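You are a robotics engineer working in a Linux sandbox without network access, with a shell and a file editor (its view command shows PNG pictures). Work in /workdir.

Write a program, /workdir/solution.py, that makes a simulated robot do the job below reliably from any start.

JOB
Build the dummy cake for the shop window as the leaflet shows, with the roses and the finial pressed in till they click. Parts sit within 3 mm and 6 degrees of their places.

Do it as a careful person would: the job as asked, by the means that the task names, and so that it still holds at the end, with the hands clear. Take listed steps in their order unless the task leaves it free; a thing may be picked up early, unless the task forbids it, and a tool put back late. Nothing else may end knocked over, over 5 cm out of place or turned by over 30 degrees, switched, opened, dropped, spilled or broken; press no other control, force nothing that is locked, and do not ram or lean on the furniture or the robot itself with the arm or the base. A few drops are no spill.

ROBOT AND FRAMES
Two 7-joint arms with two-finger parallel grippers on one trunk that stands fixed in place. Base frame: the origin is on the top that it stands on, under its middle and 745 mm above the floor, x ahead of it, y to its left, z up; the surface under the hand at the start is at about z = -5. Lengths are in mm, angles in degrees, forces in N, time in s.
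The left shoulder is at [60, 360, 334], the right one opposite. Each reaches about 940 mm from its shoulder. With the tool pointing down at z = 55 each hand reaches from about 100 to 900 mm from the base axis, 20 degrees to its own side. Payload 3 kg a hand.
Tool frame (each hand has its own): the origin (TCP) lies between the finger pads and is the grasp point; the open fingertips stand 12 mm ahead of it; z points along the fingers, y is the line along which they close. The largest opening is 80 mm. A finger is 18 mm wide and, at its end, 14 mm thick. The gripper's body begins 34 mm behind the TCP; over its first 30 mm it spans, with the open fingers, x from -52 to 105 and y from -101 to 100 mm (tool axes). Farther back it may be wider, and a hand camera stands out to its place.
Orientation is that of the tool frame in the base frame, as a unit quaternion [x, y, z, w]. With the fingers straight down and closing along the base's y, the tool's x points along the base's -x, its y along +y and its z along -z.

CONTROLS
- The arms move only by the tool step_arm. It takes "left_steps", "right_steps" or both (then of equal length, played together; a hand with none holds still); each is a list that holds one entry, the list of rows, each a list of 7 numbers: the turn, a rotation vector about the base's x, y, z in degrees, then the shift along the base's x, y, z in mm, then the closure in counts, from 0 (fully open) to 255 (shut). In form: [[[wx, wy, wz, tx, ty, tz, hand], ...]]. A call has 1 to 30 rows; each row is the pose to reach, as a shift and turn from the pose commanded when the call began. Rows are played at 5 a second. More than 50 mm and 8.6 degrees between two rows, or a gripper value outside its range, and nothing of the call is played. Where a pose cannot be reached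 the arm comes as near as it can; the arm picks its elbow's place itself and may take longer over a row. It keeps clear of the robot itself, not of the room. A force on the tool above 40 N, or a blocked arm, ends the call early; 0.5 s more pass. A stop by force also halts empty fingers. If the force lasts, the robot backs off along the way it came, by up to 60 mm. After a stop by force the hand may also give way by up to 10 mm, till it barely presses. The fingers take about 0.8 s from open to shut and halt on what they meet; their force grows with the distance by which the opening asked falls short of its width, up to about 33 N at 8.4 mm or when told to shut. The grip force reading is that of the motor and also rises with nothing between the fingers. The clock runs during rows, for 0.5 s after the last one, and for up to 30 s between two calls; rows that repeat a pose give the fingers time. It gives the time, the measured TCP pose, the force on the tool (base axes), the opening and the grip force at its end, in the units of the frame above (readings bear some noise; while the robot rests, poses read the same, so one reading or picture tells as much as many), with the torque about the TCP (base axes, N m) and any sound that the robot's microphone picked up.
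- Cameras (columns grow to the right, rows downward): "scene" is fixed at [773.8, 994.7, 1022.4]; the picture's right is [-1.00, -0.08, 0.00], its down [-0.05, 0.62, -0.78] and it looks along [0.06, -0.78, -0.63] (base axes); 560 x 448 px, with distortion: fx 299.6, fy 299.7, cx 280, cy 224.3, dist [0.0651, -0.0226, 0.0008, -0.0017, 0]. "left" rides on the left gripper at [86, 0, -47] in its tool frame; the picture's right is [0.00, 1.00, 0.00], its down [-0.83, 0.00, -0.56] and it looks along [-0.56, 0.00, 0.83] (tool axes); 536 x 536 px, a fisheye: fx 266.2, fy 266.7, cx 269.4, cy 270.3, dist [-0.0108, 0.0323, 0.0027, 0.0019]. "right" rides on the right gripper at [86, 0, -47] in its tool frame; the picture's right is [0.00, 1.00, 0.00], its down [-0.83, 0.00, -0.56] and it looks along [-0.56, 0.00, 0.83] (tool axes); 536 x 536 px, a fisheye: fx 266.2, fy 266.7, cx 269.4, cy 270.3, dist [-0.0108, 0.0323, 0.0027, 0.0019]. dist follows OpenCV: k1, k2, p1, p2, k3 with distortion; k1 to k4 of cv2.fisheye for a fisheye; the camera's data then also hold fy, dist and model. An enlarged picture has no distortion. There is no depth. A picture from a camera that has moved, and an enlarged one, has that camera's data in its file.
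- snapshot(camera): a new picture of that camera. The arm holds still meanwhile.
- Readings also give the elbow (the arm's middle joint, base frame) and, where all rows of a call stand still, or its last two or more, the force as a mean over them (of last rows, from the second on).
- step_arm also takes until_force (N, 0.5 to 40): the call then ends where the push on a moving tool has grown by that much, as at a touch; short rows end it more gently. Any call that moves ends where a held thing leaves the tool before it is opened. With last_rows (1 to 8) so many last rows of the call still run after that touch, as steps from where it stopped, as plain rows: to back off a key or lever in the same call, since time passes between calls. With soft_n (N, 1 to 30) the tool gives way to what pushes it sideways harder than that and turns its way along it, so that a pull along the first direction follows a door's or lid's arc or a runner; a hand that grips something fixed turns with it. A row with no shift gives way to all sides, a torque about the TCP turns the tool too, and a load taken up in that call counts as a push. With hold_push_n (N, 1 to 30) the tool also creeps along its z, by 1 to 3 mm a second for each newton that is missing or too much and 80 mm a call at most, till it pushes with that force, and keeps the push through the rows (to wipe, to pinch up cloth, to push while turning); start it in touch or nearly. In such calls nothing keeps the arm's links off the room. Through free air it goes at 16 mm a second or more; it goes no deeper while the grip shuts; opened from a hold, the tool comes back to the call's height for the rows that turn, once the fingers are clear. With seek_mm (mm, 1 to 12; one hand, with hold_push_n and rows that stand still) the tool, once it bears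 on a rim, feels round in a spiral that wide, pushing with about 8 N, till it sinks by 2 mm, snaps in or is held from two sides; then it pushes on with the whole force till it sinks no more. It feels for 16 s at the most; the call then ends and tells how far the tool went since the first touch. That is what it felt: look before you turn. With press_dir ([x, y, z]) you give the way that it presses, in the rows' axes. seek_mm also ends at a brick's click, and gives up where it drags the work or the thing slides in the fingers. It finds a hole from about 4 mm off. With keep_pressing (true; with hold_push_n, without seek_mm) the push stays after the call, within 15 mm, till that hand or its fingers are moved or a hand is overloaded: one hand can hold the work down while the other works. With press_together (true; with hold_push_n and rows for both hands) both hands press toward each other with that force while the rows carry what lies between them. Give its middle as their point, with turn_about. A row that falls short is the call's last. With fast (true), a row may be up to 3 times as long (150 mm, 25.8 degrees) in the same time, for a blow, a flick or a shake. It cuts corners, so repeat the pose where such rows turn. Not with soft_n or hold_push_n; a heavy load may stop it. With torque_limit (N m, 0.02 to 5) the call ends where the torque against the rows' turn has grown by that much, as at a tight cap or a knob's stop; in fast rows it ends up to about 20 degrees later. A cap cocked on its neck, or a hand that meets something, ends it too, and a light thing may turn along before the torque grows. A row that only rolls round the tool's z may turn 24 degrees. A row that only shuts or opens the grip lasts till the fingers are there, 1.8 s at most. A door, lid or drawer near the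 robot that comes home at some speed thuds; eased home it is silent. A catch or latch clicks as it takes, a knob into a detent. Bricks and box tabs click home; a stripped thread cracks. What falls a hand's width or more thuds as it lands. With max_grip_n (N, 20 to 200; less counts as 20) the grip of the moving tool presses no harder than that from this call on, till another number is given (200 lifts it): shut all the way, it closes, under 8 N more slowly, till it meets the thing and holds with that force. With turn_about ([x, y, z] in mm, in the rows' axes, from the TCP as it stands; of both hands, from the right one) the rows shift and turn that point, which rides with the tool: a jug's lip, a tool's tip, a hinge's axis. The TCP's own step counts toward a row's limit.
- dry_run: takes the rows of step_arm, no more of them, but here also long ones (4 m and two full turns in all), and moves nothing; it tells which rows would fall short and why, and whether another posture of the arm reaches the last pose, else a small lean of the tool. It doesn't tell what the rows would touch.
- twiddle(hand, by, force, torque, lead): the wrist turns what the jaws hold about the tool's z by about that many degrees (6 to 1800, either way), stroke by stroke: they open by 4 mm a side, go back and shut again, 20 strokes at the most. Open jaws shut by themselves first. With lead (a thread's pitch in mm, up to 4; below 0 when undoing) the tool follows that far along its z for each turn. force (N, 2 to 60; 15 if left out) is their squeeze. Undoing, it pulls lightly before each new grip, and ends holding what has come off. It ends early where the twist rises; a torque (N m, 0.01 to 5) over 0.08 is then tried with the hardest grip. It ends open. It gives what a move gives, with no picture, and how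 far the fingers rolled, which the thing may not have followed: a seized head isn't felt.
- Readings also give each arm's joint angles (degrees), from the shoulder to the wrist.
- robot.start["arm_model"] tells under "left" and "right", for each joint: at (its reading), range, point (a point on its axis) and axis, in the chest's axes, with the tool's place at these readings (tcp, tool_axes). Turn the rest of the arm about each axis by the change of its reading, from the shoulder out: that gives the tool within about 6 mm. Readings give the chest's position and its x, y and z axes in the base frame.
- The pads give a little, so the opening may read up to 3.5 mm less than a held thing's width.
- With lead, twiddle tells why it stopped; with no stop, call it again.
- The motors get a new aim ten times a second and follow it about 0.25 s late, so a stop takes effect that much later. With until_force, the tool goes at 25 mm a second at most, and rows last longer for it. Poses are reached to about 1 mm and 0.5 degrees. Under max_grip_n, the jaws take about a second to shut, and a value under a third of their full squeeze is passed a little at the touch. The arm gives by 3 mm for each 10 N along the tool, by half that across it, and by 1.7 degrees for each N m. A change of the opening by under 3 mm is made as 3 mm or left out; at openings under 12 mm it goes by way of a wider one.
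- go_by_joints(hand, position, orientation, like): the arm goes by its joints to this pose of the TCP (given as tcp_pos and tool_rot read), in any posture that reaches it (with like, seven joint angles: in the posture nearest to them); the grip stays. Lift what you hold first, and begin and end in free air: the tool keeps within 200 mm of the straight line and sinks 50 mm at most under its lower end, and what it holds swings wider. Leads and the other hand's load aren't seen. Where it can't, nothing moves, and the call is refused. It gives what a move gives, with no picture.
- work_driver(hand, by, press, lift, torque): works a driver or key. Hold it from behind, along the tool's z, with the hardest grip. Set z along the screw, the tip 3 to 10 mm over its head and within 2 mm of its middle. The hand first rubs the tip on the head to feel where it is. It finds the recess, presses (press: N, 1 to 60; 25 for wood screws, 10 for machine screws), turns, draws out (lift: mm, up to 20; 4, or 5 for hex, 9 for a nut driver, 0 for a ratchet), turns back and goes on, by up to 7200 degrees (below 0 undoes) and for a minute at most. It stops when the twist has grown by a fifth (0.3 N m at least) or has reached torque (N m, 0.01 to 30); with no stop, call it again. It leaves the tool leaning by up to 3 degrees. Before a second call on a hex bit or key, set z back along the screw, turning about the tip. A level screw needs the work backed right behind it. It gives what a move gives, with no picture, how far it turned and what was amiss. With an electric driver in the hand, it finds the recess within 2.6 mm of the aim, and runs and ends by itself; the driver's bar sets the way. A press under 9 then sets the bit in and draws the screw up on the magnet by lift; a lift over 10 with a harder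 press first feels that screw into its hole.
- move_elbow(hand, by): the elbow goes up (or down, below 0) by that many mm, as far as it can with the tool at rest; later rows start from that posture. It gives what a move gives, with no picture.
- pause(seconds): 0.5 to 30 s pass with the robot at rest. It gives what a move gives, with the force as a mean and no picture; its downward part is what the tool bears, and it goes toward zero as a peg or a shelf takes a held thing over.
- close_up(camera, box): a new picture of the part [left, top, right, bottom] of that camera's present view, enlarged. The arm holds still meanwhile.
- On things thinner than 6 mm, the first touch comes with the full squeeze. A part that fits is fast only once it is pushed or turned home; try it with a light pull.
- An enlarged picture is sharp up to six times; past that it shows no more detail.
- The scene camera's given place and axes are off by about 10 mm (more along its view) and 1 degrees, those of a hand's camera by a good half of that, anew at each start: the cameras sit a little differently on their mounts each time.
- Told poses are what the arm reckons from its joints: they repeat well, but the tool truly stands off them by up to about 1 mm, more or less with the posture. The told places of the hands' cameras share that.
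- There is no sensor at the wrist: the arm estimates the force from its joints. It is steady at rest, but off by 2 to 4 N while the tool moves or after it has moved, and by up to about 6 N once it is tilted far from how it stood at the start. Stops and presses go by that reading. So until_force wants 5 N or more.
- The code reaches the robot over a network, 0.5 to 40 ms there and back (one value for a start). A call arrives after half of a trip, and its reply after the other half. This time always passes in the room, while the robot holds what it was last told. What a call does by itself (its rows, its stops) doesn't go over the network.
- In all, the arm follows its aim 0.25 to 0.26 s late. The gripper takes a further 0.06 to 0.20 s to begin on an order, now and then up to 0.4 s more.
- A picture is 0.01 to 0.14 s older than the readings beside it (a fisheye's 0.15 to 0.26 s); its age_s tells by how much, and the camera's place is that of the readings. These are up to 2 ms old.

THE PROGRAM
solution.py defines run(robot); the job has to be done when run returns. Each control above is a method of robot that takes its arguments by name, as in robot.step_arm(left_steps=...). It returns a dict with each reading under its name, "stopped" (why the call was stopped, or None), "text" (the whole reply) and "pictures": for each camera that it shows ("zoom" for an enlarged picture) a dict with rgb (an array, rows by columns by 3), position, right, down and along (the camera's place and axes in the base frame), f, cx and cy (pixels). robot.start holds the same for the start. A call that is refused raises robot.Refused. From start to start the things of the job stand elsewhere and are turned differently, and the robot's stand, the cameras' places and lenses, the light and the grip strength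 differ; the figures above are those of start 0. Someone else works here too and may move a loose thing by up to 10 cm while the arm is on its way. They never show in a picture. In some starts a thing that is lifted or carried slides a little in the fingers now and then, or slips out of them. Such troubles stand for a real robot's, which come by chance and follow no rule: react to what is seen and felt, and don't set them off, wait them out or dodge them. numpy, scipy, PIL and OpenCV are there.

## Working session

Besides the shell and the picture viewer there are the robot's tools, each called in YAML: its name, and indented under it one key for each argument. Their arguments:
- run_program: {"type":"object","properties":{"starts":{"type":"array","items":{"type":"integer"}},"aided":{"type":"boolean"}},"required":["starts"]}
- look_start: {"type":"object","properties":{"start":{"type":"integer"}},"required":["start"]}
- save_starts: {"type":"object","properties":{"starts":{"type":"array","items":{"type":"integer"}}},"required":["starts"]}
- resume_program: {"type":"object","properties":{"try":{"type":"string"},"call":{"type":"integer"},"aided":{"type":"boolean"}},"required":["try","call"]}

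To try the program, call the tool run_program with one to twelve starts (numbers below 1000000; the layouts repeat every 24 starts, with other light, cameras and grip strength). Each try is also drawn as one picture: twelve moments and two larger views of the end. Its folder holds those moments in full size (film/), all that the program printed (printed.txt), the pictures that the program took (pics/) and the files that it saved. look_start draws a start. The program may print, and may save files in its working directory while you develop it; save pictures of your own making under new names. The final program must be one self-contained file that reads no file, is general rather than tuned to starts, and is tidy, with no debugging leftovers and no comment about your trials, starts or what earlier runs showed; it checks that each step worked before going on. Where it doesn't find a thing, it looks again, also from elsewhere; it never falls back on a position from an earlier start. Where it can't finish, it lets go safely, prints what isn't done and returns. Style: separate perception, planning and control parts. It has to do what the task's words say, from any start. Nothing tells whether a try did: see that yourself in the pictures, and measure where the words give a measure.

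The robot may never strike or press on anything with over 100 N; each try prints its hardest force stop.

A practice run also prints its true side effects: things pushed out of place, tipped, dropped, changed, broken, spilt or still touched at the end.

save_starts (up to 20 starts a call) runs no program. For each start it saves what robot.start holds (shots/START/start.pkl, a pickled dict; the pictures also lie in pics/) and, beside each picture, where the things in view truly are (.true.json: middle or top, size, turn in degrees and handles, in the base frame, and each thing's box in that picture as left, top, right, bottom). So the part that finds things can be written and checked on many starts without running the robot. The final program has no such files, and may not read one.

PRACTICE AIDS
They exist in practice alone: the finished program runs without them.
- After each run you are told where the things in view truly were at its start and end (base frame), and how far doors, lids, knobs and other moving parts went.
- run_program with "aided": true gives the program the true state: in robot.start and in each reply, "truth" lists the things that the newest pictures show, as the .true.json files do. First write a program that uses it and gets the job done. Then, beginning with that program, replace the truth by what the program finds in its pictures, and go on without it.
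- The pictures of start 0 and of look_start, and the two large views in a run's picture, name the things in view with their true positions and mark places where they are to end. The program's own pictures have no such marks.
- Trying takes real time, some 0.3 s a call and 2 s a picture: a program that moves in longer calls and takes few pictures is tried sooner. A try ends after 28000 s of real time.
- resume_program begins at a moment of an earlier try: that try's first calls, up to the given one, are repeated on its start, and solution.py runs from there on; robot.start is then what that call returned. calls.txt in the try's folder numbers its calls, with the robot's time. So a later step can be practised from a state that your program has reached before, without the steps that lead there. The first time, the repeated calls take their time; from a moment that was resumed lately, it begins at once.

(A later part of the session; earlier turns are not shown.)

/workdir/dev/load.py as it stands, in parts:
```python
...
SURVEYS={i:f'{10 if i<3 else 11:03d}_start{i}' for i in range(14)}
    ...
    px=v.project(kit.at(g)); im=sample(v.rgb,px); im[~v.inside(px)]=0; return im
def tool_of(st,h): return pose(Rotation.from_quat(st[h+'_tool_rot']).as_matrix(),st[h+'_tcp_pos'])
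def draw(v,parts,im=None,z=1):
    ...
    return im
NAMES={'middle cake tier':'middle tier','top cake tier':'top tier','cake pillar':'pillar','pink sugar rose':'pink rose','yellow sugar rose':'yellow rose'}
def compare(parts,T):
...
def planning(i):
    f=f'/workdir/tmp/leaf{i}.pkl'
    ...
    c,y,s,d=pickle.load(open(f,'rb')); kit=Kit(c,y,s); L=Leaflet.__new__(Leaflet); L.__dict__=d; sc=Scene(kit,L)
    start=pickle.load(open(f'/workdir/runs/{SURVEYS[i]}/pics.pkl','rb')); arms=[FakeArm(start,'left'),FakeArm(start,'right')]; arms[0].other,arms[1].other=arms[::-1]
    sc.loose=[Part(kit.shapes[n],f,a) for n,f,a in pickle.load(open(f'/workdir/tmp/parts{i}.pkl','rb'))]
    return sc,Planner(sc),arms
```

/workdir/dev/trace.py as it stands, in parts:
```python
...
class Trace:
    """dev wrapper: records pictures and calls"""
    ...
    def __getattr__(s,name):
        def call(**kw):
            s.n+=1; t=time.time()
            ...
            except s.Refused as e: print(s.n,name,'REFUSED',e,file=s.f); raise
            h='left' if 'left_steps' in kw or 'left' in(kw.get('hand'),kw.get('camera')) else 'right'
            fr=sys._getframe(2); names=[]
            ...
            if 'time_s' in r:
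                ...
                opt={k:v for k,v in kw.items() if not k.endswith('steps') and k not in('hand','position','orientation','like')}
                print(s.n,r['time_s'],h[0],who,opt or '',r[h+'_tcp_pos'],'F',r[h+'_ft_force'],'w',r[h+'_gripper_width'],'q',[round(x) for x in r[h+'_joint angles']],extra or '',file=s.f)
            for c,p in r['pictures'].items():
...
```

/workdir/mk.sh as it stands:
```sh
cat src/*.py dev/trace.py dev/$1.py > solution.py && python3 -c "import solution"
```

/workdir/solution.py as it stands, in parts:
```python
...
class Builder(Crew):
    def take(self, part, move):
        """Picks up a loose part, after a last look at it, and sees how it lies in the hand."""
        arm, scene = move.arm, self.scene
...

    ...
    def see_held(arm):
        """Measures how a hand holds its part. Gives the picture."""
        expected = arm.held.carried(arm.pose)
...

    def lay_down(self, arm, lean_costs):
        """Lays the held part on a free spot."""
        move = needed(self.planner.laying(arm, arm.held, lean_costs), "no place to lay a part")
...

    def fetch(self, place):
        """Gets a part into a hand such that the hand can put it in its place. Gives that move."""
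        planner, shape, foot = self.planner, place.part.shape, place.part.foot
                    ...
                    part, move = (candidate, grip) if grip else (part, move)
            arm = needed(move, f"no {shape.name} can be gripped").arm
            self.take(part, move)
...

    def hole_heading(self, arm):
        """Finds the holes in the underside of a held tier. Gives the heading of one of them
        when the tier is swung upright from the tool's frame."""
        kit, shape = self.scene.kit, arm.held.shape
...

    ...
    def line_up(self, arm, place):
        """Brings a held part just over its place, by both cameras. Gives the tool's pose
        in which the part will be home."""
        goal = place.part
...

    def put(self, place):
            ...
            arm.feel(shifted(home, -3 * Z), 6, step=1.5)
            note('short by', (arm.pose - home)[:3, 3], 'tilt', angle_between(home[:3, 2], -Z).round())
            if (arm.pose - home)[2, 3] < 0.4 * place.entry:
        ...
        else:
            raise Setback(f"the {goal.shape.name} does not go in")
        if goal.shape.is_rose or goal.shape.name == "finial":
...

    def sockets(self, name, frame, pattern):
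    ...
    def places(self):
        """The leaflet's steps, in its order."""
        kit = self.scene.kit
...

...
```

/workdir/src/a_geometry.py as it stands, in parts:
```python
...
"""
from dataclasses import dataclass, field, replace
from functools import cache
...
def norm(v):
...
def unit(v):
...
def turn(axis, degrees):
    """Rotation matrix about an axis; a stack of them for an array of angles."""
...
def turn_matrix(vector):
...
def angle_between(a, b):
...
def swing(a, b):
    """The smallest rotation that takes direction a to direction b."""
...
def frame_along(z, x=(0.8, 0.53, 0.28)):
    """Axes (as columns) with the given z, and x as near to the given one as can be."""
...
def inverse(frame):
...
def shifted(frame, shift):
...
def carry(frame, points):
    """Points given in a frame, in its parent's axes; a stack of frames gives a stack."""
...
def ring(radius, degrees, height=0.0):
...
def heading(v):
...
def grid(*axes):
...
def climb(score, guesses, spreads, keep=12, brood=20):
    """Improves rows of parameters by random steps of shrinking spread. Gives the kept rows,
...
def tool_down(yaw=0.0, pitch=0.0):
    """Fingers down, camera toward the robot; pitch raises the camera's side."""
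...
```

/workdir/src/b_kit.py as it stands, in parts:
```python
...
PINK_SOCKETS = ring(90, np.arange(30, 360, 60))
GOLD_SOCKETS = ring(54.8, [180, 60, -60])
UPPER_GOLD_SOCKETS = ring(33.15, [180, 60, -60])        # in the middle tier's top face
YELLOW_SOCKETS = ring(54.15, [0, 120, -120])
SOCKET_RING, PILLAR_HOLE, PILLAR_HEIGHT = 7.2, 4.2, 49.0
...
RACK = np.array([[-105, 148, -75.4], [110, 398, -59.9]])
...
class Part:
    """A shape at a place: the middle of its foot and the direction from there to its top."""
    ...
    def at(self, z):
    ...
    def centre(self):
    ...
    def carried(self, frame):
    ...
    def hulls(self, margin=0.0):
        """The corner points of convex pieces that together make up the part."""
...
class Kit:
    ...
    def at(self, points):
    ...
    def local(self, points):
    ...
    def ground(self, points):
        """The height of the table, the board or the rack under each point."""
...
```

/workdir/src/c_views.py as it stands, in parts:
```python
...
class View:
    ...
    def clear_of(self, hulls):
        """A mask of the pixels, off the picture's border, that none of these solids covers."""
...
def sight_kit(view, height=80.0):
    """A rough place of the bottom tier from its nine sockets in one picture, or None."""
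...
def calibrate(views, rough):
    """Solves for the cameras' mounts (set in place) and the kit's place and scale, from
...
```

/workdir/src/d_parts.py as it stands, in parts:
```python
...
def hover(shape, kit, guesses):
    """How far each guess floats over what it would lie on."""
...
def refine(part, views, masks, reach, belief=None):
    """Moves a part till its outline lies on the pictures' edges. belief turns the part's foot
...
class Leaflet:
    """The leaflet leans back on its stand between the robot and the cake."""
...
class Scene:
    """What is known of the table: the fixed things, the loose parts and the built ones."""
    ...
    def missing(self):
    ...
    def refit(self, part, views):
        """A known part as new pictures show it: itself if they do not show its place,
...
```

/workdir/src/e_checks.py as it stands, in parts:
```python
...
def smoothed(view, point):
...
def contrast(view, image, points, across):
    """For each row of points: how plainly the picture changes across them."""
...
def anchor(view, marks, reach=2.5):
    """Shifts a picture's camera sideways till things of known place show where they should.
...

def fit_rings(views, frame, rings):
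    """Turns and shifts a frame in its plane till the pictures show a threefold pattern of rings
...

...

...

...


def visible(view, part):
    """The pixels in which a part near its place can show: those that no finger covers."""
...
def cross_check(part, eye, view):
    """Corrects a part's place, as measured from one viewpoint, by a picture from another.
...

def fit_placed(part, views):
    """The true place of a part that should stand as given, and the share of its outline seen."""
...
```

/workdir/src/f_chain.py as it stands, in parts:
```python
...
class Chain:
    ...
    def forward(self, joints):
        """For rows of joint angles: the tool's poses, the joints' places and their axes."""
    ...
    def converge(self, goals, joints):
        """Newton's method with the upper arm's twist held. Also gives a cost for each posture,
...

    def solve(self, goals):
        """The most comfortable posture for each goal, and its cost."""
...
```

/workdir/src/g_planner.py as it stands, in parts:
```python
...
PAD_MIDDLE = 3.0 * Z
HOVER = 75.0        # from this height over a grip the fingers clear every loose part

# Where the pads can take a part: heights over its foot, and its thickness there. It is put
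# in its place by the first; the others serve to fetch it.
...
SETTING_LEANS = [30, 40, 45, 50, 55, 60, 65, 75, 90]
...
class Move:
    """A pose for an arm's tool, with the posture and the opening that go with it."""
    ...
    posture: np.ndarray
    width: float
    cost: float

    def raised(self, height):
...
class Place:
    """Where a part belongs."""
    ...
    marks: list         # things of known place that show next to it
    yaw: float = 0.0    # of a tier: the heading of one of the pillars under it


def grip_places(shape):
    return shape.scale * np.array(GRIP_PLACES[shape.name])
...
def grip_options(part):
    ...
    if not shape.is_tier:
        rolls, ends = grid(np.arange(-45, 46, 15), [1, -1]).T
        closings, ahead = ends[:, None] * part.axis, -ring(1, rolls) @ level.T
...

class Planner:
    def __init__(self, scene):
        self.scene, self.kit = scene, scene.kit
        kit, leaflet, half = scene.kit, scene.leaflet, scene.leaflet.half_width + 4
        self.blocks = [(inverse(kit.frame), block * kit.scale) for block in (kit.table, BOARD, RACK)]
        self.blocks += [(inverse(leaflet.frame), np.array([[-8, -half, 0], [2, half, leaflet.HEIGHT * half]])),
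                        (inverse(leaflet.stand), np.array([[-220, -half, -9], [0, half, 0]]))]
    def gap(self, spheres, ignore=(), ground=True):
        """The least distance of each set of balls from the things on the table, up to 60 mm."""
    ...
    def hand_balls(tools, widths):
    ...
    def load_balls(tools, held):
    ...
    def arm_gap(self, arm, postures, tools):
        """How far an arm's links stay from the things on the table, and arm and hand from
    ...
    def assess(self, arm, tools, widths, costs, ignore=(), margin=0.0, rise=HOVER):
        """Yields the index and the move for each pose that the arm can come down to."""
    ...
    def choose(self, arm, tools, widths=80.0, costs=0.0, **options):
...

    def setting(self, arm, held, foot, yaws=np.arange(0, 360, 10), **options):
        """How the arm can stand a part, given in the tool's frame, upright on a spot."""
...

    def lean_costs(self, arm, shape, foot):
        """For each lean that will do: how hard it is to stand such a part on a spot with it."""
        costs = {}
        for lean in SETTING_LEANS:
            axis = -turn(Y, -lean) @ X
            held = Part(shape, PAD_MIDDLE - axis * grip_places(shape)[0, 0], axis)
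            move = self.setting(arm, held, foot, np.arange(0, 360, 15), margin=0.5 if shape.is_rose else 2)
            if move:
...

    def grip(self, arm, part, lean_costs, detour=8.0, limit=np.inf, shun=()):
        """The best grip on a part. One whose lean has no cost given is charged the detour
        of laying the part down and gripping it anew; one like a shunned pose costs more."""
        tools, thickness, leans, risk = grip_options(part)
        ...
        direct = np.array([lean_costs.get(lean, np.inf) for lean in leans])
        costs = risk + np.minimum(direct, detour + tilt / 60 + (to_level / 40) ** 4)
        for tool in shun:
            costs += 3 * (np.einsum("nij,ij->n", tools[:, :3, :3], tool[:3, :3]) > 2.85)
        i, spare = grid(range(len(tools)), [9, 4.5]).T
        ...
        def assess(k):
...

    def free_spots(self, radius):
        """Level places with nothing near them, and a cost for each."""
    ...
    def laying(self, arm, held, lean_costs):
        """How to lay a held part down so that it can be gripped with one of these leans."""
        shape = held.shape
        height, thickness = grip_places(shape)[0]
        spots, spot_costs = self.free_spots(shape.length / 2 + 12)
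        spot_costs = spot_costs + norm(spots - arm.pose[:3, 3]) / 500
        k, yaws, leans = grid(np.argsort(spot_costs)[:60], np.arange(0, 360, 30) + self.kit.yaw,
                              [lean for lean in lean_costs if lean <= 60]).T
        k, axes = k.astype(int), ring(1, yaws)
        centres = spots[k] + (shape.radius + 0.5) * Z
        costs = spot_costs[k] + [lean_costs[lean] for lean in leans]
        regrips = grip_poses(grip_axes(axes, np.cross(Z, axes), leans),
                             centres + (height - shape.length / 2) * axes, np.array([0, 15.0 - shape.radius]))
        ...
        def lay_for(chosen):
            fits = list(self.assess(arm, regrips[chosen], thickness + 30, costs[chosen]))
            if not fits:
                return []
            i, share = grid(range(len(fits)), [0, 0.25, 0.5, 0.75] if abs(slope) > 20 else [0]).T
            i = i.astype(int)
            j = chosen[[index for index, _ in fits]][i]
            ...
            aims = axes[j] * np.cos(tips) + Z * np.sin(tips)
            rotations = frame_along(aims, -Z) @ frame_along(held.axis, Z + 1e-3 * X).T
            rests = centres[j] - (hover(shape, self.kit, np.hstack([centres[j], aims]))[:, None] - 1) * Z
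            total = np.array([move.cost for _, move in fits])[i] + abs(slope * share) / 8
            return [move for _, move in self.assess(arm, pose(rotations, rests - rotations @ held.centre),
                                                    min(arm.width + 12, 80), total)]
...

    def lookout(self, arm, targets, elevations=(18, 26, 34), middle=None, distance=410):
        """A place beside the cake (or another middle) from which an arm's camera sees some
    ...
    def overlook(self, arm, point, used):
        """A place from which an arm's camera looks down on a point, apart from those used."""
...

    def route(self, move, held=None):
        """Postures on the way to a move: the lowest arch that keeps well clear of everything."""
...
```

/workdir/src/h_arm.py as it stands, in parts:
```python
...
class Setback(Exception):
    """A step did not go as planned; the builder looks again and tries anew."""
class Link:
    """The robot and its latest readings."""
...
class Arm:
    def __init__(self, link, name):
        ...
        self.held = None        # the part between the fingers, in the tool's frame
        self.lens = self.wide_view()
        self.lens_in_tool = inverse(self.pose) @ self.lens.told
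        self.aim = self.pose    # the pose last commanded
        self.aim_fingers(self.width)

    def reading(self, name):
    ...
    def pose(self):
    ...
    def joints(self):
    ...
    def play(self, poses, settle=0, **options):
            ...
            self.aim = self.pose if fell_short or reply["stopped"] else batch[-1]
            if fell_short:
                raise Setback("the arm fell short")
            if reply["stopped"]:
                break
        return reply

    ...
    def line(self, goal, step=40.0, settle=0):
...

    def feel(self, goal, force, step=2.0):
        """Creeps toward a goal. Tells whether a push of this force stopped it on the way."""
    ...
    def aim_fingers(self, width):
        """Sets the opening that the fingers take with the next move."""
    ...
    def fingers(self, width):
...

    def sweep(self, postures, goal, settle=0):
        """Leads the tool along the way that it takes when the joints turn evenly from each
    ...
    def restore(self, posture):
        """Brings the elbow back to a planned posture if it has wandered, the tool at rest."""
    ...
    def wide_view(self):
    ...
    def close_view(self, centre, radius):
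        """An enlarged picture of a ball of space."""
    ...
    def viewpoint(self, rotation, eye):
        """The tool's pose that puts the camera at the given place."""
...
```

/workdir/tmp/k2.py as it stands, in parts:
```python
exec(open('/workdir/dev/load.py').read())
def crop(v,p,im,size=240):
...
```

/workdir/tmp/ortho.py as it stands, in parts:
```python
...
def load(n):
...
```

```bash
cd /workdir && python3 - <<'EOF'
p='/workdir/src/g_planner.py'; s=open(p).read()
s=s.replace("grid(np.arange(-45, 46, 15), [1, -1])","grid(np.arange(-42, 43, 6), [1, -1])")
s=s.replace('''    yaw: float = 0.0    # of a tier: the heading of one of the pillars under it
''','''    yaw: float = 0.0    # of a tier: the heading of one of the pillars under it
    click_due: bool = False
''')
# setting
a=s.index("    def setting("); b=s.index("    def lean_costs(")
s=s[:a]+'''    def setting(self, arm, held, foot, yaws=range(0, 360, 10), margin=0.0):
        """How the arm can stand a part, given in the tool's frame, upright on a spot."""
        if held.axis[2] > -0.4 or abs(held.axis[1]) > 0.3 or held.axis[0] > 0.3:
            return None
        rotations = turn(Z, yaws) @ swing(held.axis, Z)
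        width = grip_places(held.shape)[0, 1] + 9
        return self.choose(arm, pose(rotations, foot - rotations @ held.foot), width, margin=margin, rise=RETREAT)

'''+s[b:]
s=s.replace('''HOVER = 75.0        # from this height over a grip the fingers clear every loose part
''','''HOVER = 75.0        # from this height over a grip the fingers clear every loose part
RETREAT = 45.0      # from this height over a part's place, the part or the open fingers are clear
''')
s=s.replace('''    def free_spots(''','''    def pick(self, parts, lean_costs, limit=np.inf):
        """The part that is easiest to take, with one of the arms that have lean costs, and the grip."""
        best = None, None
        for part, arm in product(parts, lean_costs):
            move = self.grip(arm, part, lean_costs[arm], limit)
            if move:
                best, limit = (part, move), move.cost
        return best

    def clearing(self, parts, lean_costs, limit):
        """A loose part to move away, so that one of these can be taken at less than the limit,
        and the grip on it."""
        small = [part for part in self.scene.loose if not part.shape.is_tier]
        for count, part in product((1, 2, 4), parts):
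            near = sorted((p for p in small if 0 < norm(p.centre - part.centre) < 150),
                          key=lambda p: norm(p.centre - part.centre) - 2 * p.centre[2])[:count]
            cleared = copy(self.scene)
            cleared.loose = [p for p in cleared.loose if p not in near]
            if near and Planner(cleared).pick([part], lean_costs, limit)[1]:
                blocker, move = self.pick(near, dict.fromkeys(lean_costs, {}), limit)
                if move:
                    return blocker, move
        return None

    def free_spots(''')
s=s.replace('''    def grip(self, arm, part, lean_costs, detour=8.0, limit=np.inf, shun=()):
        """The best grip on a part. One whose lean has no cost given is charged the detour
        of laying the part down and gripping it anew; one like a shunned pose costs more."""''','''    def grip(self, arm, part, lean_costs, limit=np.inf):
        """The best grip on a part. One whose lean has no cost given is charged the detour
        of laying the part down and gripping it anew; one like a failed one costs more."""''')
s=s.replace("np.minimum(direct, detour + tilt","np.minimum(direct, self.DETOUR + tilt")
s=s.replace('''        for tool in shun:
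            costs += 3 * (np.einsum("nij,ij->n", tools[:, :3, :3], tool[:3, :3]) > 2.85)''','''        for tool in self.failed_grips:
            alike = np.einsum("nij,ij->n", tools[:, :3, :3], tool[:3, :3]) > 2.85
            costs += 2 * (alike & (norm((tools - tool)[:, :3, 3]) < 15))''')
s=s.replace('''class Planner:
    def __init__(self, scene):
        self.scene, self.kit = scene, scene.kit
''','''class Planner:
    DETOUR, RISKY = 8.0, 16.0       # costs: of a regrip, and of a grip that is better avoided

    def __init__(self, scene):
        self.scene, self.kit, self.failed_grips = scene, scene.kit, []
''')
# laying
s=s.replace('''[lean for lean in lean_costs if lean <= 60]).T''','''[lean for lean in lean_costs if lean <= 60] or [45]).T''')
s=s.replace("[lean_costs[lean] for lean in leans]\n        regrips","[lean_costs.get(lean, 0) for lean in leans]\n        regrips")
s=s.replace('''            i, share = grid(range(len(fits)), [0, 0.25, 0.5, 0.75] if abs(slope) > 20 else [0]).T
''','''            i, share, roll = grid(range(len(fits)), np.linspace(0, 1, 1 + int(abs(slope) / 14)),
                                  [0, -30, 30, -15, 15] if abs(held.axis[1]) > 0.1 else [0]).T
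''')
s=s.replace("frame_along(aims, -Z) @ frame_along(held.axis","frame_along(aims, 1e-3 * axes[j] * np.sign(tips) - Z) @ turn(Z, roll) @ frame_along(held.axis")
s=s.replace("+ abs(slope * share) / 8\n","+ abs(slope * share) / 8 + abs(roll) / 30\n")
s=s.replace("            fits = list(self.assess(arm, regrips[chosen], thickness + 30, costs[chosen]))\n","            fits = sorted(self.assess(arm, regrips[chosen], thickness + 30, costs[chosen]),\n                          key=lambda fit: fit[1].cost)[:12]\n")
a=s.index("    def route(")
s=s[:a]+'''    def route(self, move):
        """Postures on the way to a move: the lowest arch that keeps well clear of everything,
        or else the one with the most room."""
        arm, best, least = move.arm, None, -14
        for level in 0, 140, 200, 270, 340, 410, 480:
            stops = [arm.joints, arm.chain.lifted(arm.joints, level), arm.chain.lifted(move.posture, level), move.posture]
            way = np.vstack([np.linspace(a, b, int(abs(b - a).max() / 2) + 2) for a, b in zip(stops, stops[1:])])
            tools = arm.chain.forward(way)[0]
            gaps = np.minimum(self.gap(self.hand_balls(tools, arm.width)), self.arm_gap(arm, way, tools) + 15)
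            if arm.held:
                gaps = np.minimum(gaps, self.gap(self.load_balls(tools, arm.held)))
            wanted = np.min([np.minimum(gaps[end] - 3 + norm(way - way[end]) / 2, 22) for end in (0, -1)], axis=0)
            spare = (gaps - wanted).min()
            if spare > 0:
                return stops[1:]
            if spare > least and (gaps > np.minimum(wanted, 6)).all():
                best, least = stops[1:], spare
        return best


'''
open(p,'w').write(s)
p='/workdir/src/f_chain.py'; s=open(p).read()
s=s.replace('''    def solve(self''','''    def lifted(self, joints, level):
        """The posture with the tool raised to a level: straight up, or else from the shoulder."""
        tool = self.forward(joints)[0]
        rise = max(0, level - tool[0, 2, 3])
        raised, cost = self.converge(shifted(tool, rise * Z), joints[None])
        if np.isfinite(cost[0]):
            return raised[0]
        return joints - np.eye(7)[1] * np.degrees(rise / norm(tool[0, :3, 3] - self.shoulder))

    def solve(self''')
open(p,'w').write(s)
p='/workdir/src/a_geometry.py'; s=open(p).read()
s=s.replace("from dataclasses","from copy import copy\nfrom dataclasses")
open(p,'w').write(s)
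p='/workdir/src/h_arm.py'; s=open(p).read()
s=s.replace('''        self.lens = self.wide_view()
''','''        self.rest = pose(tool_down(self.side * 25), [420, self.side * 530, 380])
        self.lens = self.wide_view()
''')
s=s.replace('''            if fell_short:
                raise Setback("the arm fell short")
''','''            if fell_short:
                raise Setback("the arm fell short")
            if self.held and (self.width < 3 or "left the tool" in reply["text"]):
                raise Setback(f"the {self.held.shape.name} slipped out of the fingers")
''')
open(p,'w').write(s)
EOF
cat > src/i_crew.py <<'EOF'
# ======================================================================================
# Control: moving about and looking
# ======================================================================================

def needed(result, lack):
    if result is None:
        raise Setback(lack)
    return result


class Crew:
    """Both arms, and what they have found out about the table."""

    def __init__(self, robot):
        self.link = Link(robot)
        self.arms = left, right = [Arm(self.link, name) for name in ("left", "right")]
        left.other, right.other = right, left
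        self.scene = self.planner = None
        self.surveys = 0

    @staticmethod
    def fly(arm, tools):
        """Takes an arm, high over the bare table, to the first of these poses that it reaches."""
        postures, costs = arm.chain.solve(np.array(tools))
        k = needed(next(iter(np.nonzero(np.isfinite(costs))[0]), None), "a viewpoint is out of reach")
        arm.sweep([postures[k]], tools[k], settle=2)
        arm.restore(postures[k])

    def go(self, move, settle=2):
        """Takes an arm and its load to a planned pose by a clear route."""
        arm = needed(move, "no clear pose").arm
        arm.sweep(needed(self.planner.route(move), "no clear route"), move.tool, settle)
        arm.restore(move.posture)

    def park(self, arm):
        if norm((arm.aim - arm.rest)[:3, 3]) < 5:
            return
        if self.planner:
            self.go(Move(arm, arm.rest, arm.chain.solve(arm.rest)[0][0]), settle=0)
        else:
            self.fly(arm, [arm.rest])

    def set_up(self):
        """Finds the kit, calibrates the hands' cameras on it and finds the loose parts."""
        left, right = self.arms
        self.surveys += 1
        self.fly(right, [pose(tool_down(0, 20), [600, -140, 380])])
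        kit = needed(sight_kit(right.wide_view()), "the bottom tier is not in sight")
        wide, rings, tiles = [], [], []
        for arm in right, left:
            bearing = heading(kit.centre - arm.chain.shoulder)
            for eye in kit.at(np.array([[0, 380, 350], [40, 120, 350]]) * [1, arm.side, 1]):
                self.fly(arm, [arm.viewpoint(tool_down(kit.yaw, 18 - 3 * k), eye - ring(30 * k, bearing))
                               for k in range(6)])
                wide.append(arm.wide_view())
                rings.append(arm.close_view(kit.centre, 115))
                tiles += [arm.close_view(middle, 165)
                          for middle in kit.at(grid([-120, 110], [135 * arm.side, 390 * arm.side], [-75]))]
            for yaw, roll, pitch in (70, -15, 0), (0, 20, -15), (-75, -20, 10), (-155, 0, 0):
                rotations = (turn(Z, bearing) @ turn(X, roll * arm.side) @ turn(Y, pitch - np.arange(0, 50, 10))
                             @ tool_down(yaw * arm.side))
                self.fly(arm, [arm.viewpoint(r, kit.centre - r @ [-84, 0, 267]) for r in rotations])
                rings.append(arm.close_view(kit.centre, 115))
            self.park(arm)
        kit = needed(calibrate(rings, kit), "the pictures of the bottom tier do not agree")
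        self.scene = Scene(kit, Leaflet(wide, kit))
        self.planner = Planner(self.scene)
        self.scene.update(tiles)

    def look_round(self, point, radius=130):
        """Looks at the surroundings of a point on the table from two sides."""
        kit, views = self.scene.kit, []
        point = np.r_[point[:2], kit.ground(point) + 10]
        arm = min(self.arms, key=lambda a: norm(a.chain.shoulder - point) + 0.2 * norm(a.eye - point))
        self.park(arm.other)
        for _ in range(2):
            self.go(self.planner.overlook(arm, point, [view.position for view in views]))
            arm.open_wide()
            views.append(arm.close_view(point, radius))
        self.scene.update(views)
        note('looked', kit.local(point).round(), len(self.scene.loose), self.scene.missing())

    def search(self, last_seen):
        """Looks over the table, the nearest patch first, till no part is missing."""
        patches = self.scene.kit.at(grid([-130, 130], np.linspace(-480, 480, 6), [0]))
        for patch in sorted(patches, key=lambda p: norm(p - last_seen)):
            if not self.scene.missing():
                break
            with suppress(Setback):
                self.look_round(patch, 160)


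EOF
cat > src/j_builder.py <<'EOF'
# ======================================================================================
# Control: the job
# ======================================================================================

class Builder(Crew):
    TRIES = 8       # for each step of the leaflet

    def __init__(self, robot):
        super().__init__(robot)
        self.doubts = []        # points near which loose parts may have moved

    def build(self):
        self.insist(self.set_up)
        self.search(self.scene.kit.at(RACK[1]))
        for place in self.places():
            self.insist(self.complete, place)

    def places(self):
        """The leaflet's steps, in its order."""
        kit, built = self.scene.kit, self.scene.built
        yield from socket_places(kit, "pink rose", kit.frame, PINK_SOCKETS)
        yield from socket_places(kit, "pillar", kit.frame, GOLD_SOCKETS)
        yield tier_place(kit, "middle tier", built[-3:])
        face = self.insist(self.survey_face, built[-1])
        yield from socket_places(kit, "yellow rose", face, YELLOW_SOCKETS)
        yield from socket_places(kit, "pillar", face, UPPER_GOLD_SOCKETS)
        yield tier_place(kit, "top tier", built[-3:])
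        yield finial_place(kit, built[-1])

    def insist(self, step, *arguments):
        """Tries a step, each time with empty hands and an up-to-date scene, till it works."""
        for tries_left in reversed(range(self.TRIES)):
            try:
                self.tidy_up()
                return step(*arguments)
            except Setback as setback:
                note('SETBACK', setback); dump(self)
                if not tries_left:
                    raise

    def tidy_up(self):
        """Empties the hands, looks where things may have moved, and parks the arms."""
        for arm in self.arms:
            if arm.held and arm.width < 3:
                self.doubts.append(arm.pose[:3, 3])
                arm.held = None
            arm.back_out()
            if arm.held:
                self.lay_down(arm, {})
        self.settle_doubts()
        for arm in self.arms:
            self.park(arm)

    def settle_doubts(self):
        while self.doubts:
            point = self.doubts.pop()
            self.look_round(point)
            self.search(point)

    def complete(self, place):
        if place.part not in self.scene.built:
            self.put(place, self.fetch(place))
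        self.check(place)
        if place.click_due:
            self.press_from_above(place)

    def fetch(self, place):
        """Gets a part into a hand such that the hand can put it in its place. Gives that move."""
        planner, shape, foot = self.planner, place.part.shape, place.part.foot
        lean_costs = {arm: planner.lean_costs(arm, shape, foot) for arm in self.arms}
        for _ in range(6):
            parts = [part for part in self.scene.loose if part.shape is shape]
            part, move = planner.pick(parts, lean_costs)
            if move is None or move.cost > planner.RISKY:
                part, move = planner.clearing(parts, lean_costs, move.cost - 1 if move else np.inf) or (part, move)
            if move is None:
                self.doubts += [part.centre for part in parts[:1]] or [foot]
                raise Setback(f"no {shape.name} can be " + ("gripped" if parts else "found"))
            arm = move.arm
            self.take(part, move)
            if part.shape is shape:
                yaws = place.yaw - self.hole_heading(arm) + np.array([0, 120, 240]) if shape.is_tier else range(0, 360, 10)
                setting = planner.setting(arm, arm.held, foot, yaws)
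                if setting:
                    return setting
            self.lay_down(arm, lean_costs[arm])
            self.tidy_up()
        raise Setback(f"no grip on a {shape.name} suits its place")

    def take(self, part, move):
        """Picks up a loose part, after a last look at it, and sees how it lies in the hand."""
        arm, scene, name = move.arm, self.scene, part.shape.name
        arm.aim_fingers(80)
        self.go(move.raised(HOVER))
        self.doubts.append(part.centre)
        seen = scene.refit(part, [arm.close_view(part.centre, part.shape.radius + 55)])
        note('take', name, scene.kit.local(part.centre).round(), 'cost', round(move.cost, 1), lean_of(move, part), seen and (seen.centre - part.centre, angle_between(seen.axis, part.axis).round(), round(getattr(seen, 'share', 0), 2)))
        if seen is None or norm(seen.centre - part.centre) > 5 or angle_between(seen.axis, part.axis) > 20:
            raise Setback(f"a {name} is not where it was")
        sight = unit(part.centre - arm.eye)
        shift = np.cross(sight, np.cross(seen.centre - part.centre, sight))
        goal = shifted(move.tool, shift * [1, 1, 0])
        self.planner.failed_grips.append(goal)
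        arm.fingers(move.width)
        arm.dive(shifted(goal, 35 * Z))
        if arm.feel(goal, 8, step=2.5) and arm.pose[2, 3] > goal[2, 3] + 3:
            raise Setback(f"the fingers met something over a {name}")
        arm.fingers(0)
        if arm.width < 3:
            raise Setback(f"the fingers missed a {name}")
        scene.loose.remove(part)
        arm.held = part.carried(inverse(arm.pose) @ pose(position=shift))
        arm.back_out()
        self.see_held(arm)
        self.planner.failed_grips.pop()
        self.doubts.pop()

    @staticmethod
    def see_held(arm):
        """Measures how a hand holds its part. Gives the picture."""
        expected = arm.held.carried(arm.pose)
        view = arm.close_view(expected.centre, max(expected.shape.length / 2, expected.shape.radius) + 15)
        seen, share = fit_held(expected, arm.pose, view)
        note('held', round(share, 2), 'moved', seen.foot - expected.foot, angle_between(seen.axis, expected.axis).round(1), 'w', arm.width)
        keep('held', expected, seen, arm.pose, [view])
        if share < 0.45:
            raise Setback(f"it is not plain how the {seen.shape.name} lies in the fingers")
        arm.held = seen.carried(inverse(arm.pose))
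        return view

    def lay_down(self, arm, lean_costs):
        """Lays the held part on a free spot."""
        move = needed(self.planner.laying(arm, arm.held, lean_costs), "there is no room to lay a part down")
        self.go(move.raised(HOVER), settle=0)
        arm.dive(shifted(move.tool, 15 * Z))
        arm.feel(shifted(move.tool, -1.5 * Z), 6)
        part, arm.held = arm.held.carried(arm.pose), None
        note('laid', self.scene.kit.local(part.centre).round(), part.axis, (arm.pose - move.tool)[2, 3].round(1))
        self.scene.loose.append(part)
        self.doubts.append(part.centre)
        arm.fingers(move.width)
        arm.back_out()

    def hole_heading(self, arm):
        """Finds the holes in the underside of a held tier. Gives the heading of one of them
        when the tier is swung upright from the tool's frame."""
        if arm.held.shape.name == "middle tier":        # its gold sockets lie in line with them
            view = self.see_held(arm)
            frame = top_face(arm.held.carried(arm.pose), view)
        else:
            self.go(self.planner.showing(arm))
            self.see_held(arm)
            tier = arm.held.carried(arm.pose)
            self.go(self.planner.lookout(arm.other, tier.foot[None], [-30], tier.foot, 290))
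            arm.other.open_wide()
            view = arm.other.close_view(tier.centre, 70)
            tier, share = cross_check(tier, arm.eye, view)
            keep('under', tier, tier, arm.pose, [view])
            frame = underside(tier, view)
            self.park(arm.other)
        frame = needed(frame, "the tier's holes do not show")
        return heading(swing(arm.held.axis, Z) @ arm.pose[:3, :3].T @ -frame[:3, 0])

    def survey_face(self, tier):
        """The frame of the built middle tier's sockets."""
        arm, face = self.arms[self.surveys % 2], tier.at(tier.shape.seat)
        self.surveys += 1
        self.go(self.planner.lookout(arm, face[None] + 30 * Z, [45], distance=200))
        arm.open_wide()
        return needed(top_face(tier, arm.close_view(face, tier.shape.radius + 10)), "the upper sockets do not show")

    def watch(self, arm, place):
        """Takes an arm to where its camera has a part's place in view."""
        arm.aim_fingers(80)
        self.go(self.planner.lookout(arm, place.part.foot + (place.entry + np.c_[[0, 8, 16]]) * Z))

    def line_up(self, arm, place):
        """Brings a held part just over its place, by both cameras. Gives the tool's pose
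        in which the part will be home."""
        goal = place.part
        for _ in range(4):
            self.see_held(arm)
            part = arm.held.carried(arm.pose)
            view = arm.other.close_view(goal.foot + place.entry * Z, goal.shape.radius + 30)
            before = view.position
            anchor(view, place.marks)
            seen, share = cross_check(part, arm.eye, view)
            note('cross', round(share, 2), 'anchor', view.position - before, 'moved', seen.foot - part.foot, 'off', seen.foot - goal.foot, seen.axis[:2])
            keep('cross', part, seen, arm.pose, [view])
            rotation = swing(seen.axis, goal.axis)
            home = pose(rotation, goal.foot - rotation @ seen.foot) @ arm.pose
            arm.line(shifted(home, (place.entry + 5) * Z), step=4, settle=1)
            if norm((seen.foot - goal.foot)[:2]) < 1.2 and angle_between(seen.axis, goal.axis) < 2.5:
                break
        return home

    def put(self, place, move):
        """Puts a held part in its place and lets go of it."""
        arm, goal, clicks = move.arm, place.part, self.link.clicks
        self.go(move.raised(RETREAT), settle=0)
        arm.dive(shifted(move.tool, (place.entry + 9) * Z))
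        self.watch(arm.other, place)
        for _ in range(3):
            home = self.line_up(arm, place)
            arm.feel(shifted(home, -3 * Z), 6, step=1.5)
            note('short by', (arm.pose - home)[:3, 3], 'tilt', angle_between(home[:3, 2], -Z).round())
            if (arm.pose - home)[2, 3] < 0.4 * place.entry:
                break
            arm.line(shifted(home, (place.entry + 9) * Z), step=4, settle=1)
        else:
            raise Setback(f"the {goal.shape.name} does not go in")
        if place.click_due and self.link.clicks == clicks:
            arm.press()
        place.click_due &= self.link.clicks == clicks
        arm.held = None
        self.scene.built.append(goal)
        arm.fingers(move.width)
        arm.back_out()

    def check(self, place):
        """Makes sure that a part stands in its place."""
        goal = place.part
        arm = max(self.arms, key=lambda a: norm(a.eye - goal.centre))
        self.park(arm.other)
        self.watch(arm, place)
        view = arm.close_view(goal.centre, goal.shape.radius + 30)
        seen, share = fit_placed(goal, view)
        note('placed', goal.shape.name, round(share, 2), seen.foot - goal.foot, seen.axis[:2], 'UNCLICKED' * place.click_due)
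        keep('placed', goal, seen, arm.pose, [view])

    def press_from_above(self, place):
        """Presses a part that has not clicked yet with the shut fingers."""
        self.tidy_up()
        move, clicks = needed(self.planner.pressing(self.arms, place.part), "no room to press"), self.link.clicks
        arm = move.arm
        arm.aim_fingers(0)
        self.go(move.raised(RETREAT), settle=0)
        arm.dive(shifted(move.tool, 15 * Z))
        arm.feel(shifted(move.tool, -6 * Z), 6, step=1.5)
        arm.press()
        place.click_due = self.link.clicks == clicks
        arm.back_out()
        if place.click_due:
            raise Setback(f"a {place.part.shape.name} has not clicked")


EOF
python3 - <<'EOF'
p='/workdir/src/a_geometry.py'; s=open(p).read()
s=s.replace("from copy","from contextlib import suppress\nfrom copy")
open(p,'w').write(s)
p='/workdir/src/h_arm.py'; s=open(p).read()
s=s.replace('''    def feel(self''','''    def dive(self, goal):
        """Goes straight down from free air, noting the height to come back to."""
        self.free_height = self.aim[2, 3]
        self.line(goal, step=10)

    def back_out(self):
        """Rises straight up to where the last dive began, unless that has been done."""
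        height, self.free_height = self.free_height, None
        if height is not None:
            self.line(shifted(self.aim, (height - self.aim[2, 3]) * Z), step=10, settle=2)

    def feel(self''')
s=s.replace('''        self.aim = self.pose    # the pose last commanded
''','''        self.aim = self.pose    # the pose last commanded
        self.free_height = None
''')
s=s.replace('''    def sweep(self''','''    def open_wide(self):
        if self.width < 75:
            self.fingers(80)

    def sweep(self''')
open(p,'w').write(s)
p='/workdir/src/e_checks.py'; s=open(p).read()
a=s.index("def fit_rings"); b=s.index("def visible")
s=s[:a]+'''def fit_rings(view, frame, scale, rings):
    """Turns and shifts a frame in its plane till the picture shows a threefold pattern of
    rings (pairs of centres and a radius) in it. None if they do not stand out."""
    spokes, image = ring(1, np.arange(0, 360, 18)), smoothed(view, frame[:3, 3])
    points = scale * np.vstack([centre + radius * spokes for centres, radius in rings for centre in centres])
    across = np.tile(spokes, (len(points) // len(spokes), 1))

    def frames(rows):
        return frame @ pose(turn(Z, rows[:, 2]), rows * [1, 1, 0])

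    def score(rows, spread):
        moved = frames(rows)
        steps = max(0.3, 1.5 * spread) * across @ np.swapaxes(moved[:, :3, :3], 1, 2)
        return contrast(view, image, carry(moved, points), steps)

    rows = grid(np.arange(-3, 4, 1.5), np.arange(-3, 4, 1.5), np.arange(-60, 60, 2))
    best = climb(score, rows, np.geomspace(0.8, 0.05, 7), keep=6)[:1]
    clarity = score(best, 0.3)[0] / np.median(score(rows[::7], 0.3))
    note('rings', clarity.round(2), best[0])
    return frames(best)[0] if clarity > 1.5 else None


def top_face(tier, view):
    """The frame of the middle tier's sockets, or None."""
    rings = (UPPER_GOLD_SOCKETS, SOCKET_RING), (UPPER_GOLD_SOCKETS, PILLAR_HOLE), (YELLOW_SOCKETS, SOCKET_RING)
    return fit_rings(view, shifted(tier.frame, tier.shape.seat * tier.axis), tier.shape.scale, rings)


def underside(tier, view):
    """The frame of the holes under the top tier, or None."""
    return fit_rings(view, tier.frame, tier.shape.scale, [(UPPER_GOLD_SOCKETS, PILLAR_HOLE)])


'''+s[b:]
a=s.index("def fit_placed")
s=s[:a]+'''def fit_placed(part, view):
    """The true place of a part that should stand as given, and the share of its outline seen."""
    sunk = [] if part.shape.is_tier else [h for h, z in zip(part.hulls(1), part.shape.z) if z < part.shape.seat - 1]
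    sight = unit(part.centre - view.position)

    def belief(new):
        return np.r_[new.foot - part.foot, 20 * (new.foot - part.foot) @ sight, 60 * (new.axis - part.axis)]

    return refine(part, [view], [visible(view, part) & view.clear_of(sunk)], 3, belief)


'''
open(p,'w').write(s)
p='/workdir/src/g_planner.py'; s=open(p).read()
s=s.replace("    width: float\n    cost: float\n","    width: float = 80.0\n    cost: float = 0.0\n")
s=s.replace('''def grip_places(shape):''','''def socket_places(kit, name, face, pattern):
    shape = kit.shapes[name]
    mark = kit.shapes["rose socket" if shape.is_rose else "pillar socket"]
    return [Place(Part(shape, mouth - shape.seat * Z, Z), shape.seat, [Part(mark, mouth, Z)], click_due=shape.is_rose)
            for mouth in carry(face, kit.scale * pattern)]


def tier_place(kit, name, pillars):
    shoulder = pillars[0].shape.seat + kit.scale * PILLAR_HEIGHT
    foot = np.mean([pillar.at(shoulder) for pillar in pillars], axis=0)
    return Place(Part(kit.shapes[name], foot, Z), pillars[0].shape.length - shoulder, pillars,
                 yaw=heading(pillars[0].foot - foot))


def finial_place(kit, tier):
    return Place(Part(kit.shapes["finial"], tier.at(tier.shape.seat), Z),
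                 tier.shape.length - tier.shape.seat, [tier], click_due=True)


def grip_places(shape):''')
s=s.replace("        for lean in SETTING_LEANS:\n","        for lean in [90] if shape.is_tier else SETTING_LEANS:\n")
s=s.replace("margin=0.5 if shape.is_rose else 2)","margin=2 if shape.name == \"pillar\" else 0.5)")
s=s.replace('''    def lookout(''','''    def pressing(self, arms, part):
        """A pose with the shut fingertips just over a built part."""
        tools = pose([tool_down(yaw) for yaw in range(-90, 91, 30)], part.at(part.shape.length + 15))
        moves = [self.choose(arm, tools, 0, ignore=[part], rise=RETREAT) for arm in arms]
        return min(filter(None, moves), key=lambda move: move.cost, default=None)

    def showing(self, arm):
        """A pose in which the other hand's camera can see a held tier from below."""
        return self.choose(arm, pose([tool_down(yaw) for yaw in range(-90, 91, 30)], [430, 0, 460]), rise=0)

    def lookout(''')
s=s.replace('''        height, thickness = grip_places(shape)[0]
        spots, spot_costs = self.free_spots(shape.length / 2 + 12)
        spot_costs = spot_costs + norm(spots - arm.pose[:3, 3]) / 500
''','''        height, thickness = grip_places(shape)[0]
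        spots, spot_costs = self.free_spots(max(shape.length / 2, shape.radius) + 12)
        spot_costs = spot_costs + norm(spots - arm.pose[:3, 3]) / 500
        if shape.is_tier:
            moves = (self.setting(arm, held, spot) for spot in spots[np.argsort(spot_costs)])
            return next(filter(None, moves), None)
''')
open(p,'w').write(s)
EOF
cat >> dev/trace.py <<'EOF'
def lean_of(m,part): f=-m.tool[:3,:3].T@part.axis; return round(float(np.degrees(np.arctan2(f[2],f[0])))),round(float(np.degrees(np.arcsin(np.clip(f[1],-1,1)))))
def dump(b):
    sc=b.scene
    if not sc: return
    P=lambda p:p and (p.shape.name,p.foot,p.axis)
    pickle.dump(dict(kit=(sc.kit.centre,sc.kit.yaw,sc.kit.scale),leaf=sc.leaflet.__dict__,loose=[P(p) for p in sc.loose],built=[P(p) for p in sc.built],arms=[(a.pose,a.joints,a.width,P(a.held),a.camera.mount,a.camera.white) for a in b.arms]),open(f'state{TR.n}.pkl','wb'))
EOF
cat > dev/e7.py <<'EOF'
def run(robot):
    b=Builder(Trace(robot))
    try: b.build(); b.tidy_up(); print('DONE')
    except Setback as e: print('FAILED at',len(b.scene.built),str(e)[:100])
    dump(b)
EOF
echo 'def note(*a): pass' >> dev/load.py
cat > tmp/sim.py <<'EOF'
# offline kinematic test of the builder's logic
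exec(open('/workdir/dev/load.py').read())
exec(''.join(open(f).read() for f in sorted(glob.glob('/workdir/src/[h-j]_*.py'))))
OUT=[]
def keep(*a): pass
def dump(b): pass
def note(*a):
    if a[0]=='take': OUT.append(f'{a[1][:3]}{a[5][0]}'+(f's{a[5][1]}' if a[5][1] else '')+f'={a[4]:.0f}') if a[4]>8 else OUT.append('.')
    if a[0]=='SETBACK': OUT.append(f'[{a[1]}]')
class V:
    def __init__(s,a): s.position=a.eye
class Rob:
    Refused=KeyError
    def step_arm(s,**kw):
        h='left' if 'left_steps' in kw else 'right'; a=s.arms[h]; q=a.joints[None]; rows=np.array(kw[h+'_steps'][0]); s.t+=.5+.2*len(rows)
        for r in rows:
            T=pose(turn_matrix(r[:3])@a.aim[:3,:3],a.aim[:3,3]+r[3:6]); q=a.chain.converge(T[None],q)[0]
        w=80*(1-rows[-1,6]/255); s.set(h,T,q[0],w or 20); return dict(s.start,text='',stopped=None)
    def set(s,h,T,q,w): s.start.update({h+'_tcp_pos':T[:3,3],h+'_tool_rot':Rotation.from_matrix(T[:3,:3]).as_quat(),h+'_joint angles':q,h+'_gripper_width':w})
def wide(a): v=V.__new__(V); v.told=a.pose@pose(np.eye(3),[86,0,-47]); return v
Arm.wide_view=wide; Arm.close_view=lambda a,*x:V(a)
def sweep(a,qs,goal,settle=0): r=a.link.robot; r.t+=1+abs(np.diff([a.joints,*qs],axis=0)).max(1).sum()/30; r.set(a.name,goal,qs[-1],80*(1-a.closure/255) or 20); a.aim=goal; a.link.readings=dict(r.start)
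Arm.sweep=sweep
def press(a): a.link.clicks+=1
Arm.press=press
Scene.refit=lambda s,p,v:p
def update(s,views):
    for p in s.loose:
        if p not in s.first and not p.shape.is_tier:
            c=p.centre; z=p.axis[2]; z=0 if z>-.5 or not p.shape.is_rose else -.78 if z>-.95 else -.999
            p.axis=unit(p.axis*[1,1,0])*(1-z*z)**.5+z*Z; c[2]-=hover(p.shape,s.kit,np.r_[c,p.axis][None])[0]; p.foot=c-p.axis*p.shape.length/2
Scene.update=update
fit_held=lambda p,*a:(p,1); cross_check=fit_placed=fit_held; anchor=lambda *a:0
def top_face(t,v): return pose(turn(Z,b.scene.kit.yaw if t in b.scene.built else 37*i),t.at(t.shape.seat))
underside=top_face
for i in map(int,sys.argv[1:]):
    r=Rob(); r.t=0; r.start=pickle.load(open(f'/workdir/runs/{SURVEYS[i]}/pics.pkl','rb')); b=Builder(r); r.arms={a.name:a for a in b.arms}; OUT.clear(); t0=time.time()
    def su(): b.scene,b.planner,_=planning(i); b.scene.first=list(b.scene.loose)
    b.set_up=su
    try: b.build()
    except Setback as e: OUT.append('FAILED')
    print(i,'cpu%.0f t%.0f'%(time.time()-t0,r.t),' '.join(o for k,o in enumerate(OUT) if o=='.' or o!=OUT[k-1]).replace('. ','.'),flush=True)
EOF
cat > tmp/simall.sh <<'EOF'
export OMP_NUM_THREADS=1 OPENBLAS_NUM_THREADS=1; (python3 tmp/sim.py 0 1 2 3 4 5 6 > tmp/o1.txt 2>&1 & python3 tmp/sim.py 7 8 9 10 11 12 13 > tmp/o2.txt 2>&1; wait); cat tmp/o1.txt tmp/o2.txt | cut -c1-400
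EOF
sh tmp/simall.sh
```

```text
0 cpu27 t933 ...pin0s-23=11 .pin-154s-90=12 .pin140s-47=12 ........yel0=9 ...pil-15=10 ...
1 cpu31 t960 ...pin0=11 .pin-15=12 .pin-21s-25=12 .......yel-45=14 yel-150=11 ...pil180=10 ...
2 cpu51 t985 ..pin30=8 pin-165=11 .pin180=14 .pil135=11 pin30=8 ....yel-150=11 .yel0s31=12 .yel-153s47=14 ...pil-108s-90=13 ...
3 cpu26 t840 ....pin40=13 pin-49s-3=15 pin-150=11 ..........pil-171s-90=13 ...
4 cpu65 t1188 .pin180=10 .pin6s34=12 .pin89s90=14 .pin-43s-38=14 .pil0=11 pin-45=14 .....yel-30=10 .yel1s29=11 .yel-22s37=13 ..pil8s90=13 .pil31s-90=13 ..fin0=12 .
5 cpu48 t1141 ..pin180=10 .pin-150=10 .pin163s-15=11 .pin-60=17 pin-30=11 ...pil-165=9 ...yel17s-41=13 .yel-45=14 yel-30=11 .pil-165=11 .pil81s-90=12 .pil151s-90=13 ...
6 cpu47 t1090 ...pin180=9 .pin22s-49=13 .pil-165=11 pin-45=14 pin-150=10 .....yel-21s24=12 .yel-180s52=12 .yel-72s90=13 ..pil-15=9 .pil-4s-90=16 ..fin-30=9 .
7 cpu36 t1076 .pin30=9 pin180=10 .pin-179s30=11 .pin-177s-47=12 .pin-135s-44=16 .....yel15=9 .yel0s35=12 .yel-45=13 yel-150=10 ...pil-1s-90=12 ..fin-165=9 .
8 cpu11 t92 ..pin-167s-31=12 [there is no room to lay a part down] FAILED
9 cpu76 t1157 ..pin175s-17=11 .pin-169s-48=12 .pin41s-48=15 .yel-2s-6=10 pin-45=14 ...pil0=11 ...yel-30=11 .yel175s29=11 .pil8s-90=12 .pil154s-90=13 .pil-15s-90=15 ..fin-165=9 .
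10 cpu37 t1067 ...pin30=9 pin-1s33=11 .pin-48s-3=16 ...pil180=9 ..yel-178s-26=11 .yel179s-90=12 .yel-50s-5=14 yel-150=10 ...pil-28s-90=12 ..fin-15=9 .
11 cpu28 t915 ...pin-15=10 .pin-24s-28=13 .pin12s51=14 .......yel30=9 .pil30=10 pil-165=9 ...
12 cpu18 t161 ...pin30=14 [no clear route] FAILED
13 cpu30 t908 ...pin0=9 .pin45=10 pin50=11 ......yel-117s-90=12 .pil0=11 .pil0=13 .pil172s90=13 ...
```

```bash
cd /workdir && sh mk.sh e7
```

```text
(no output)
```

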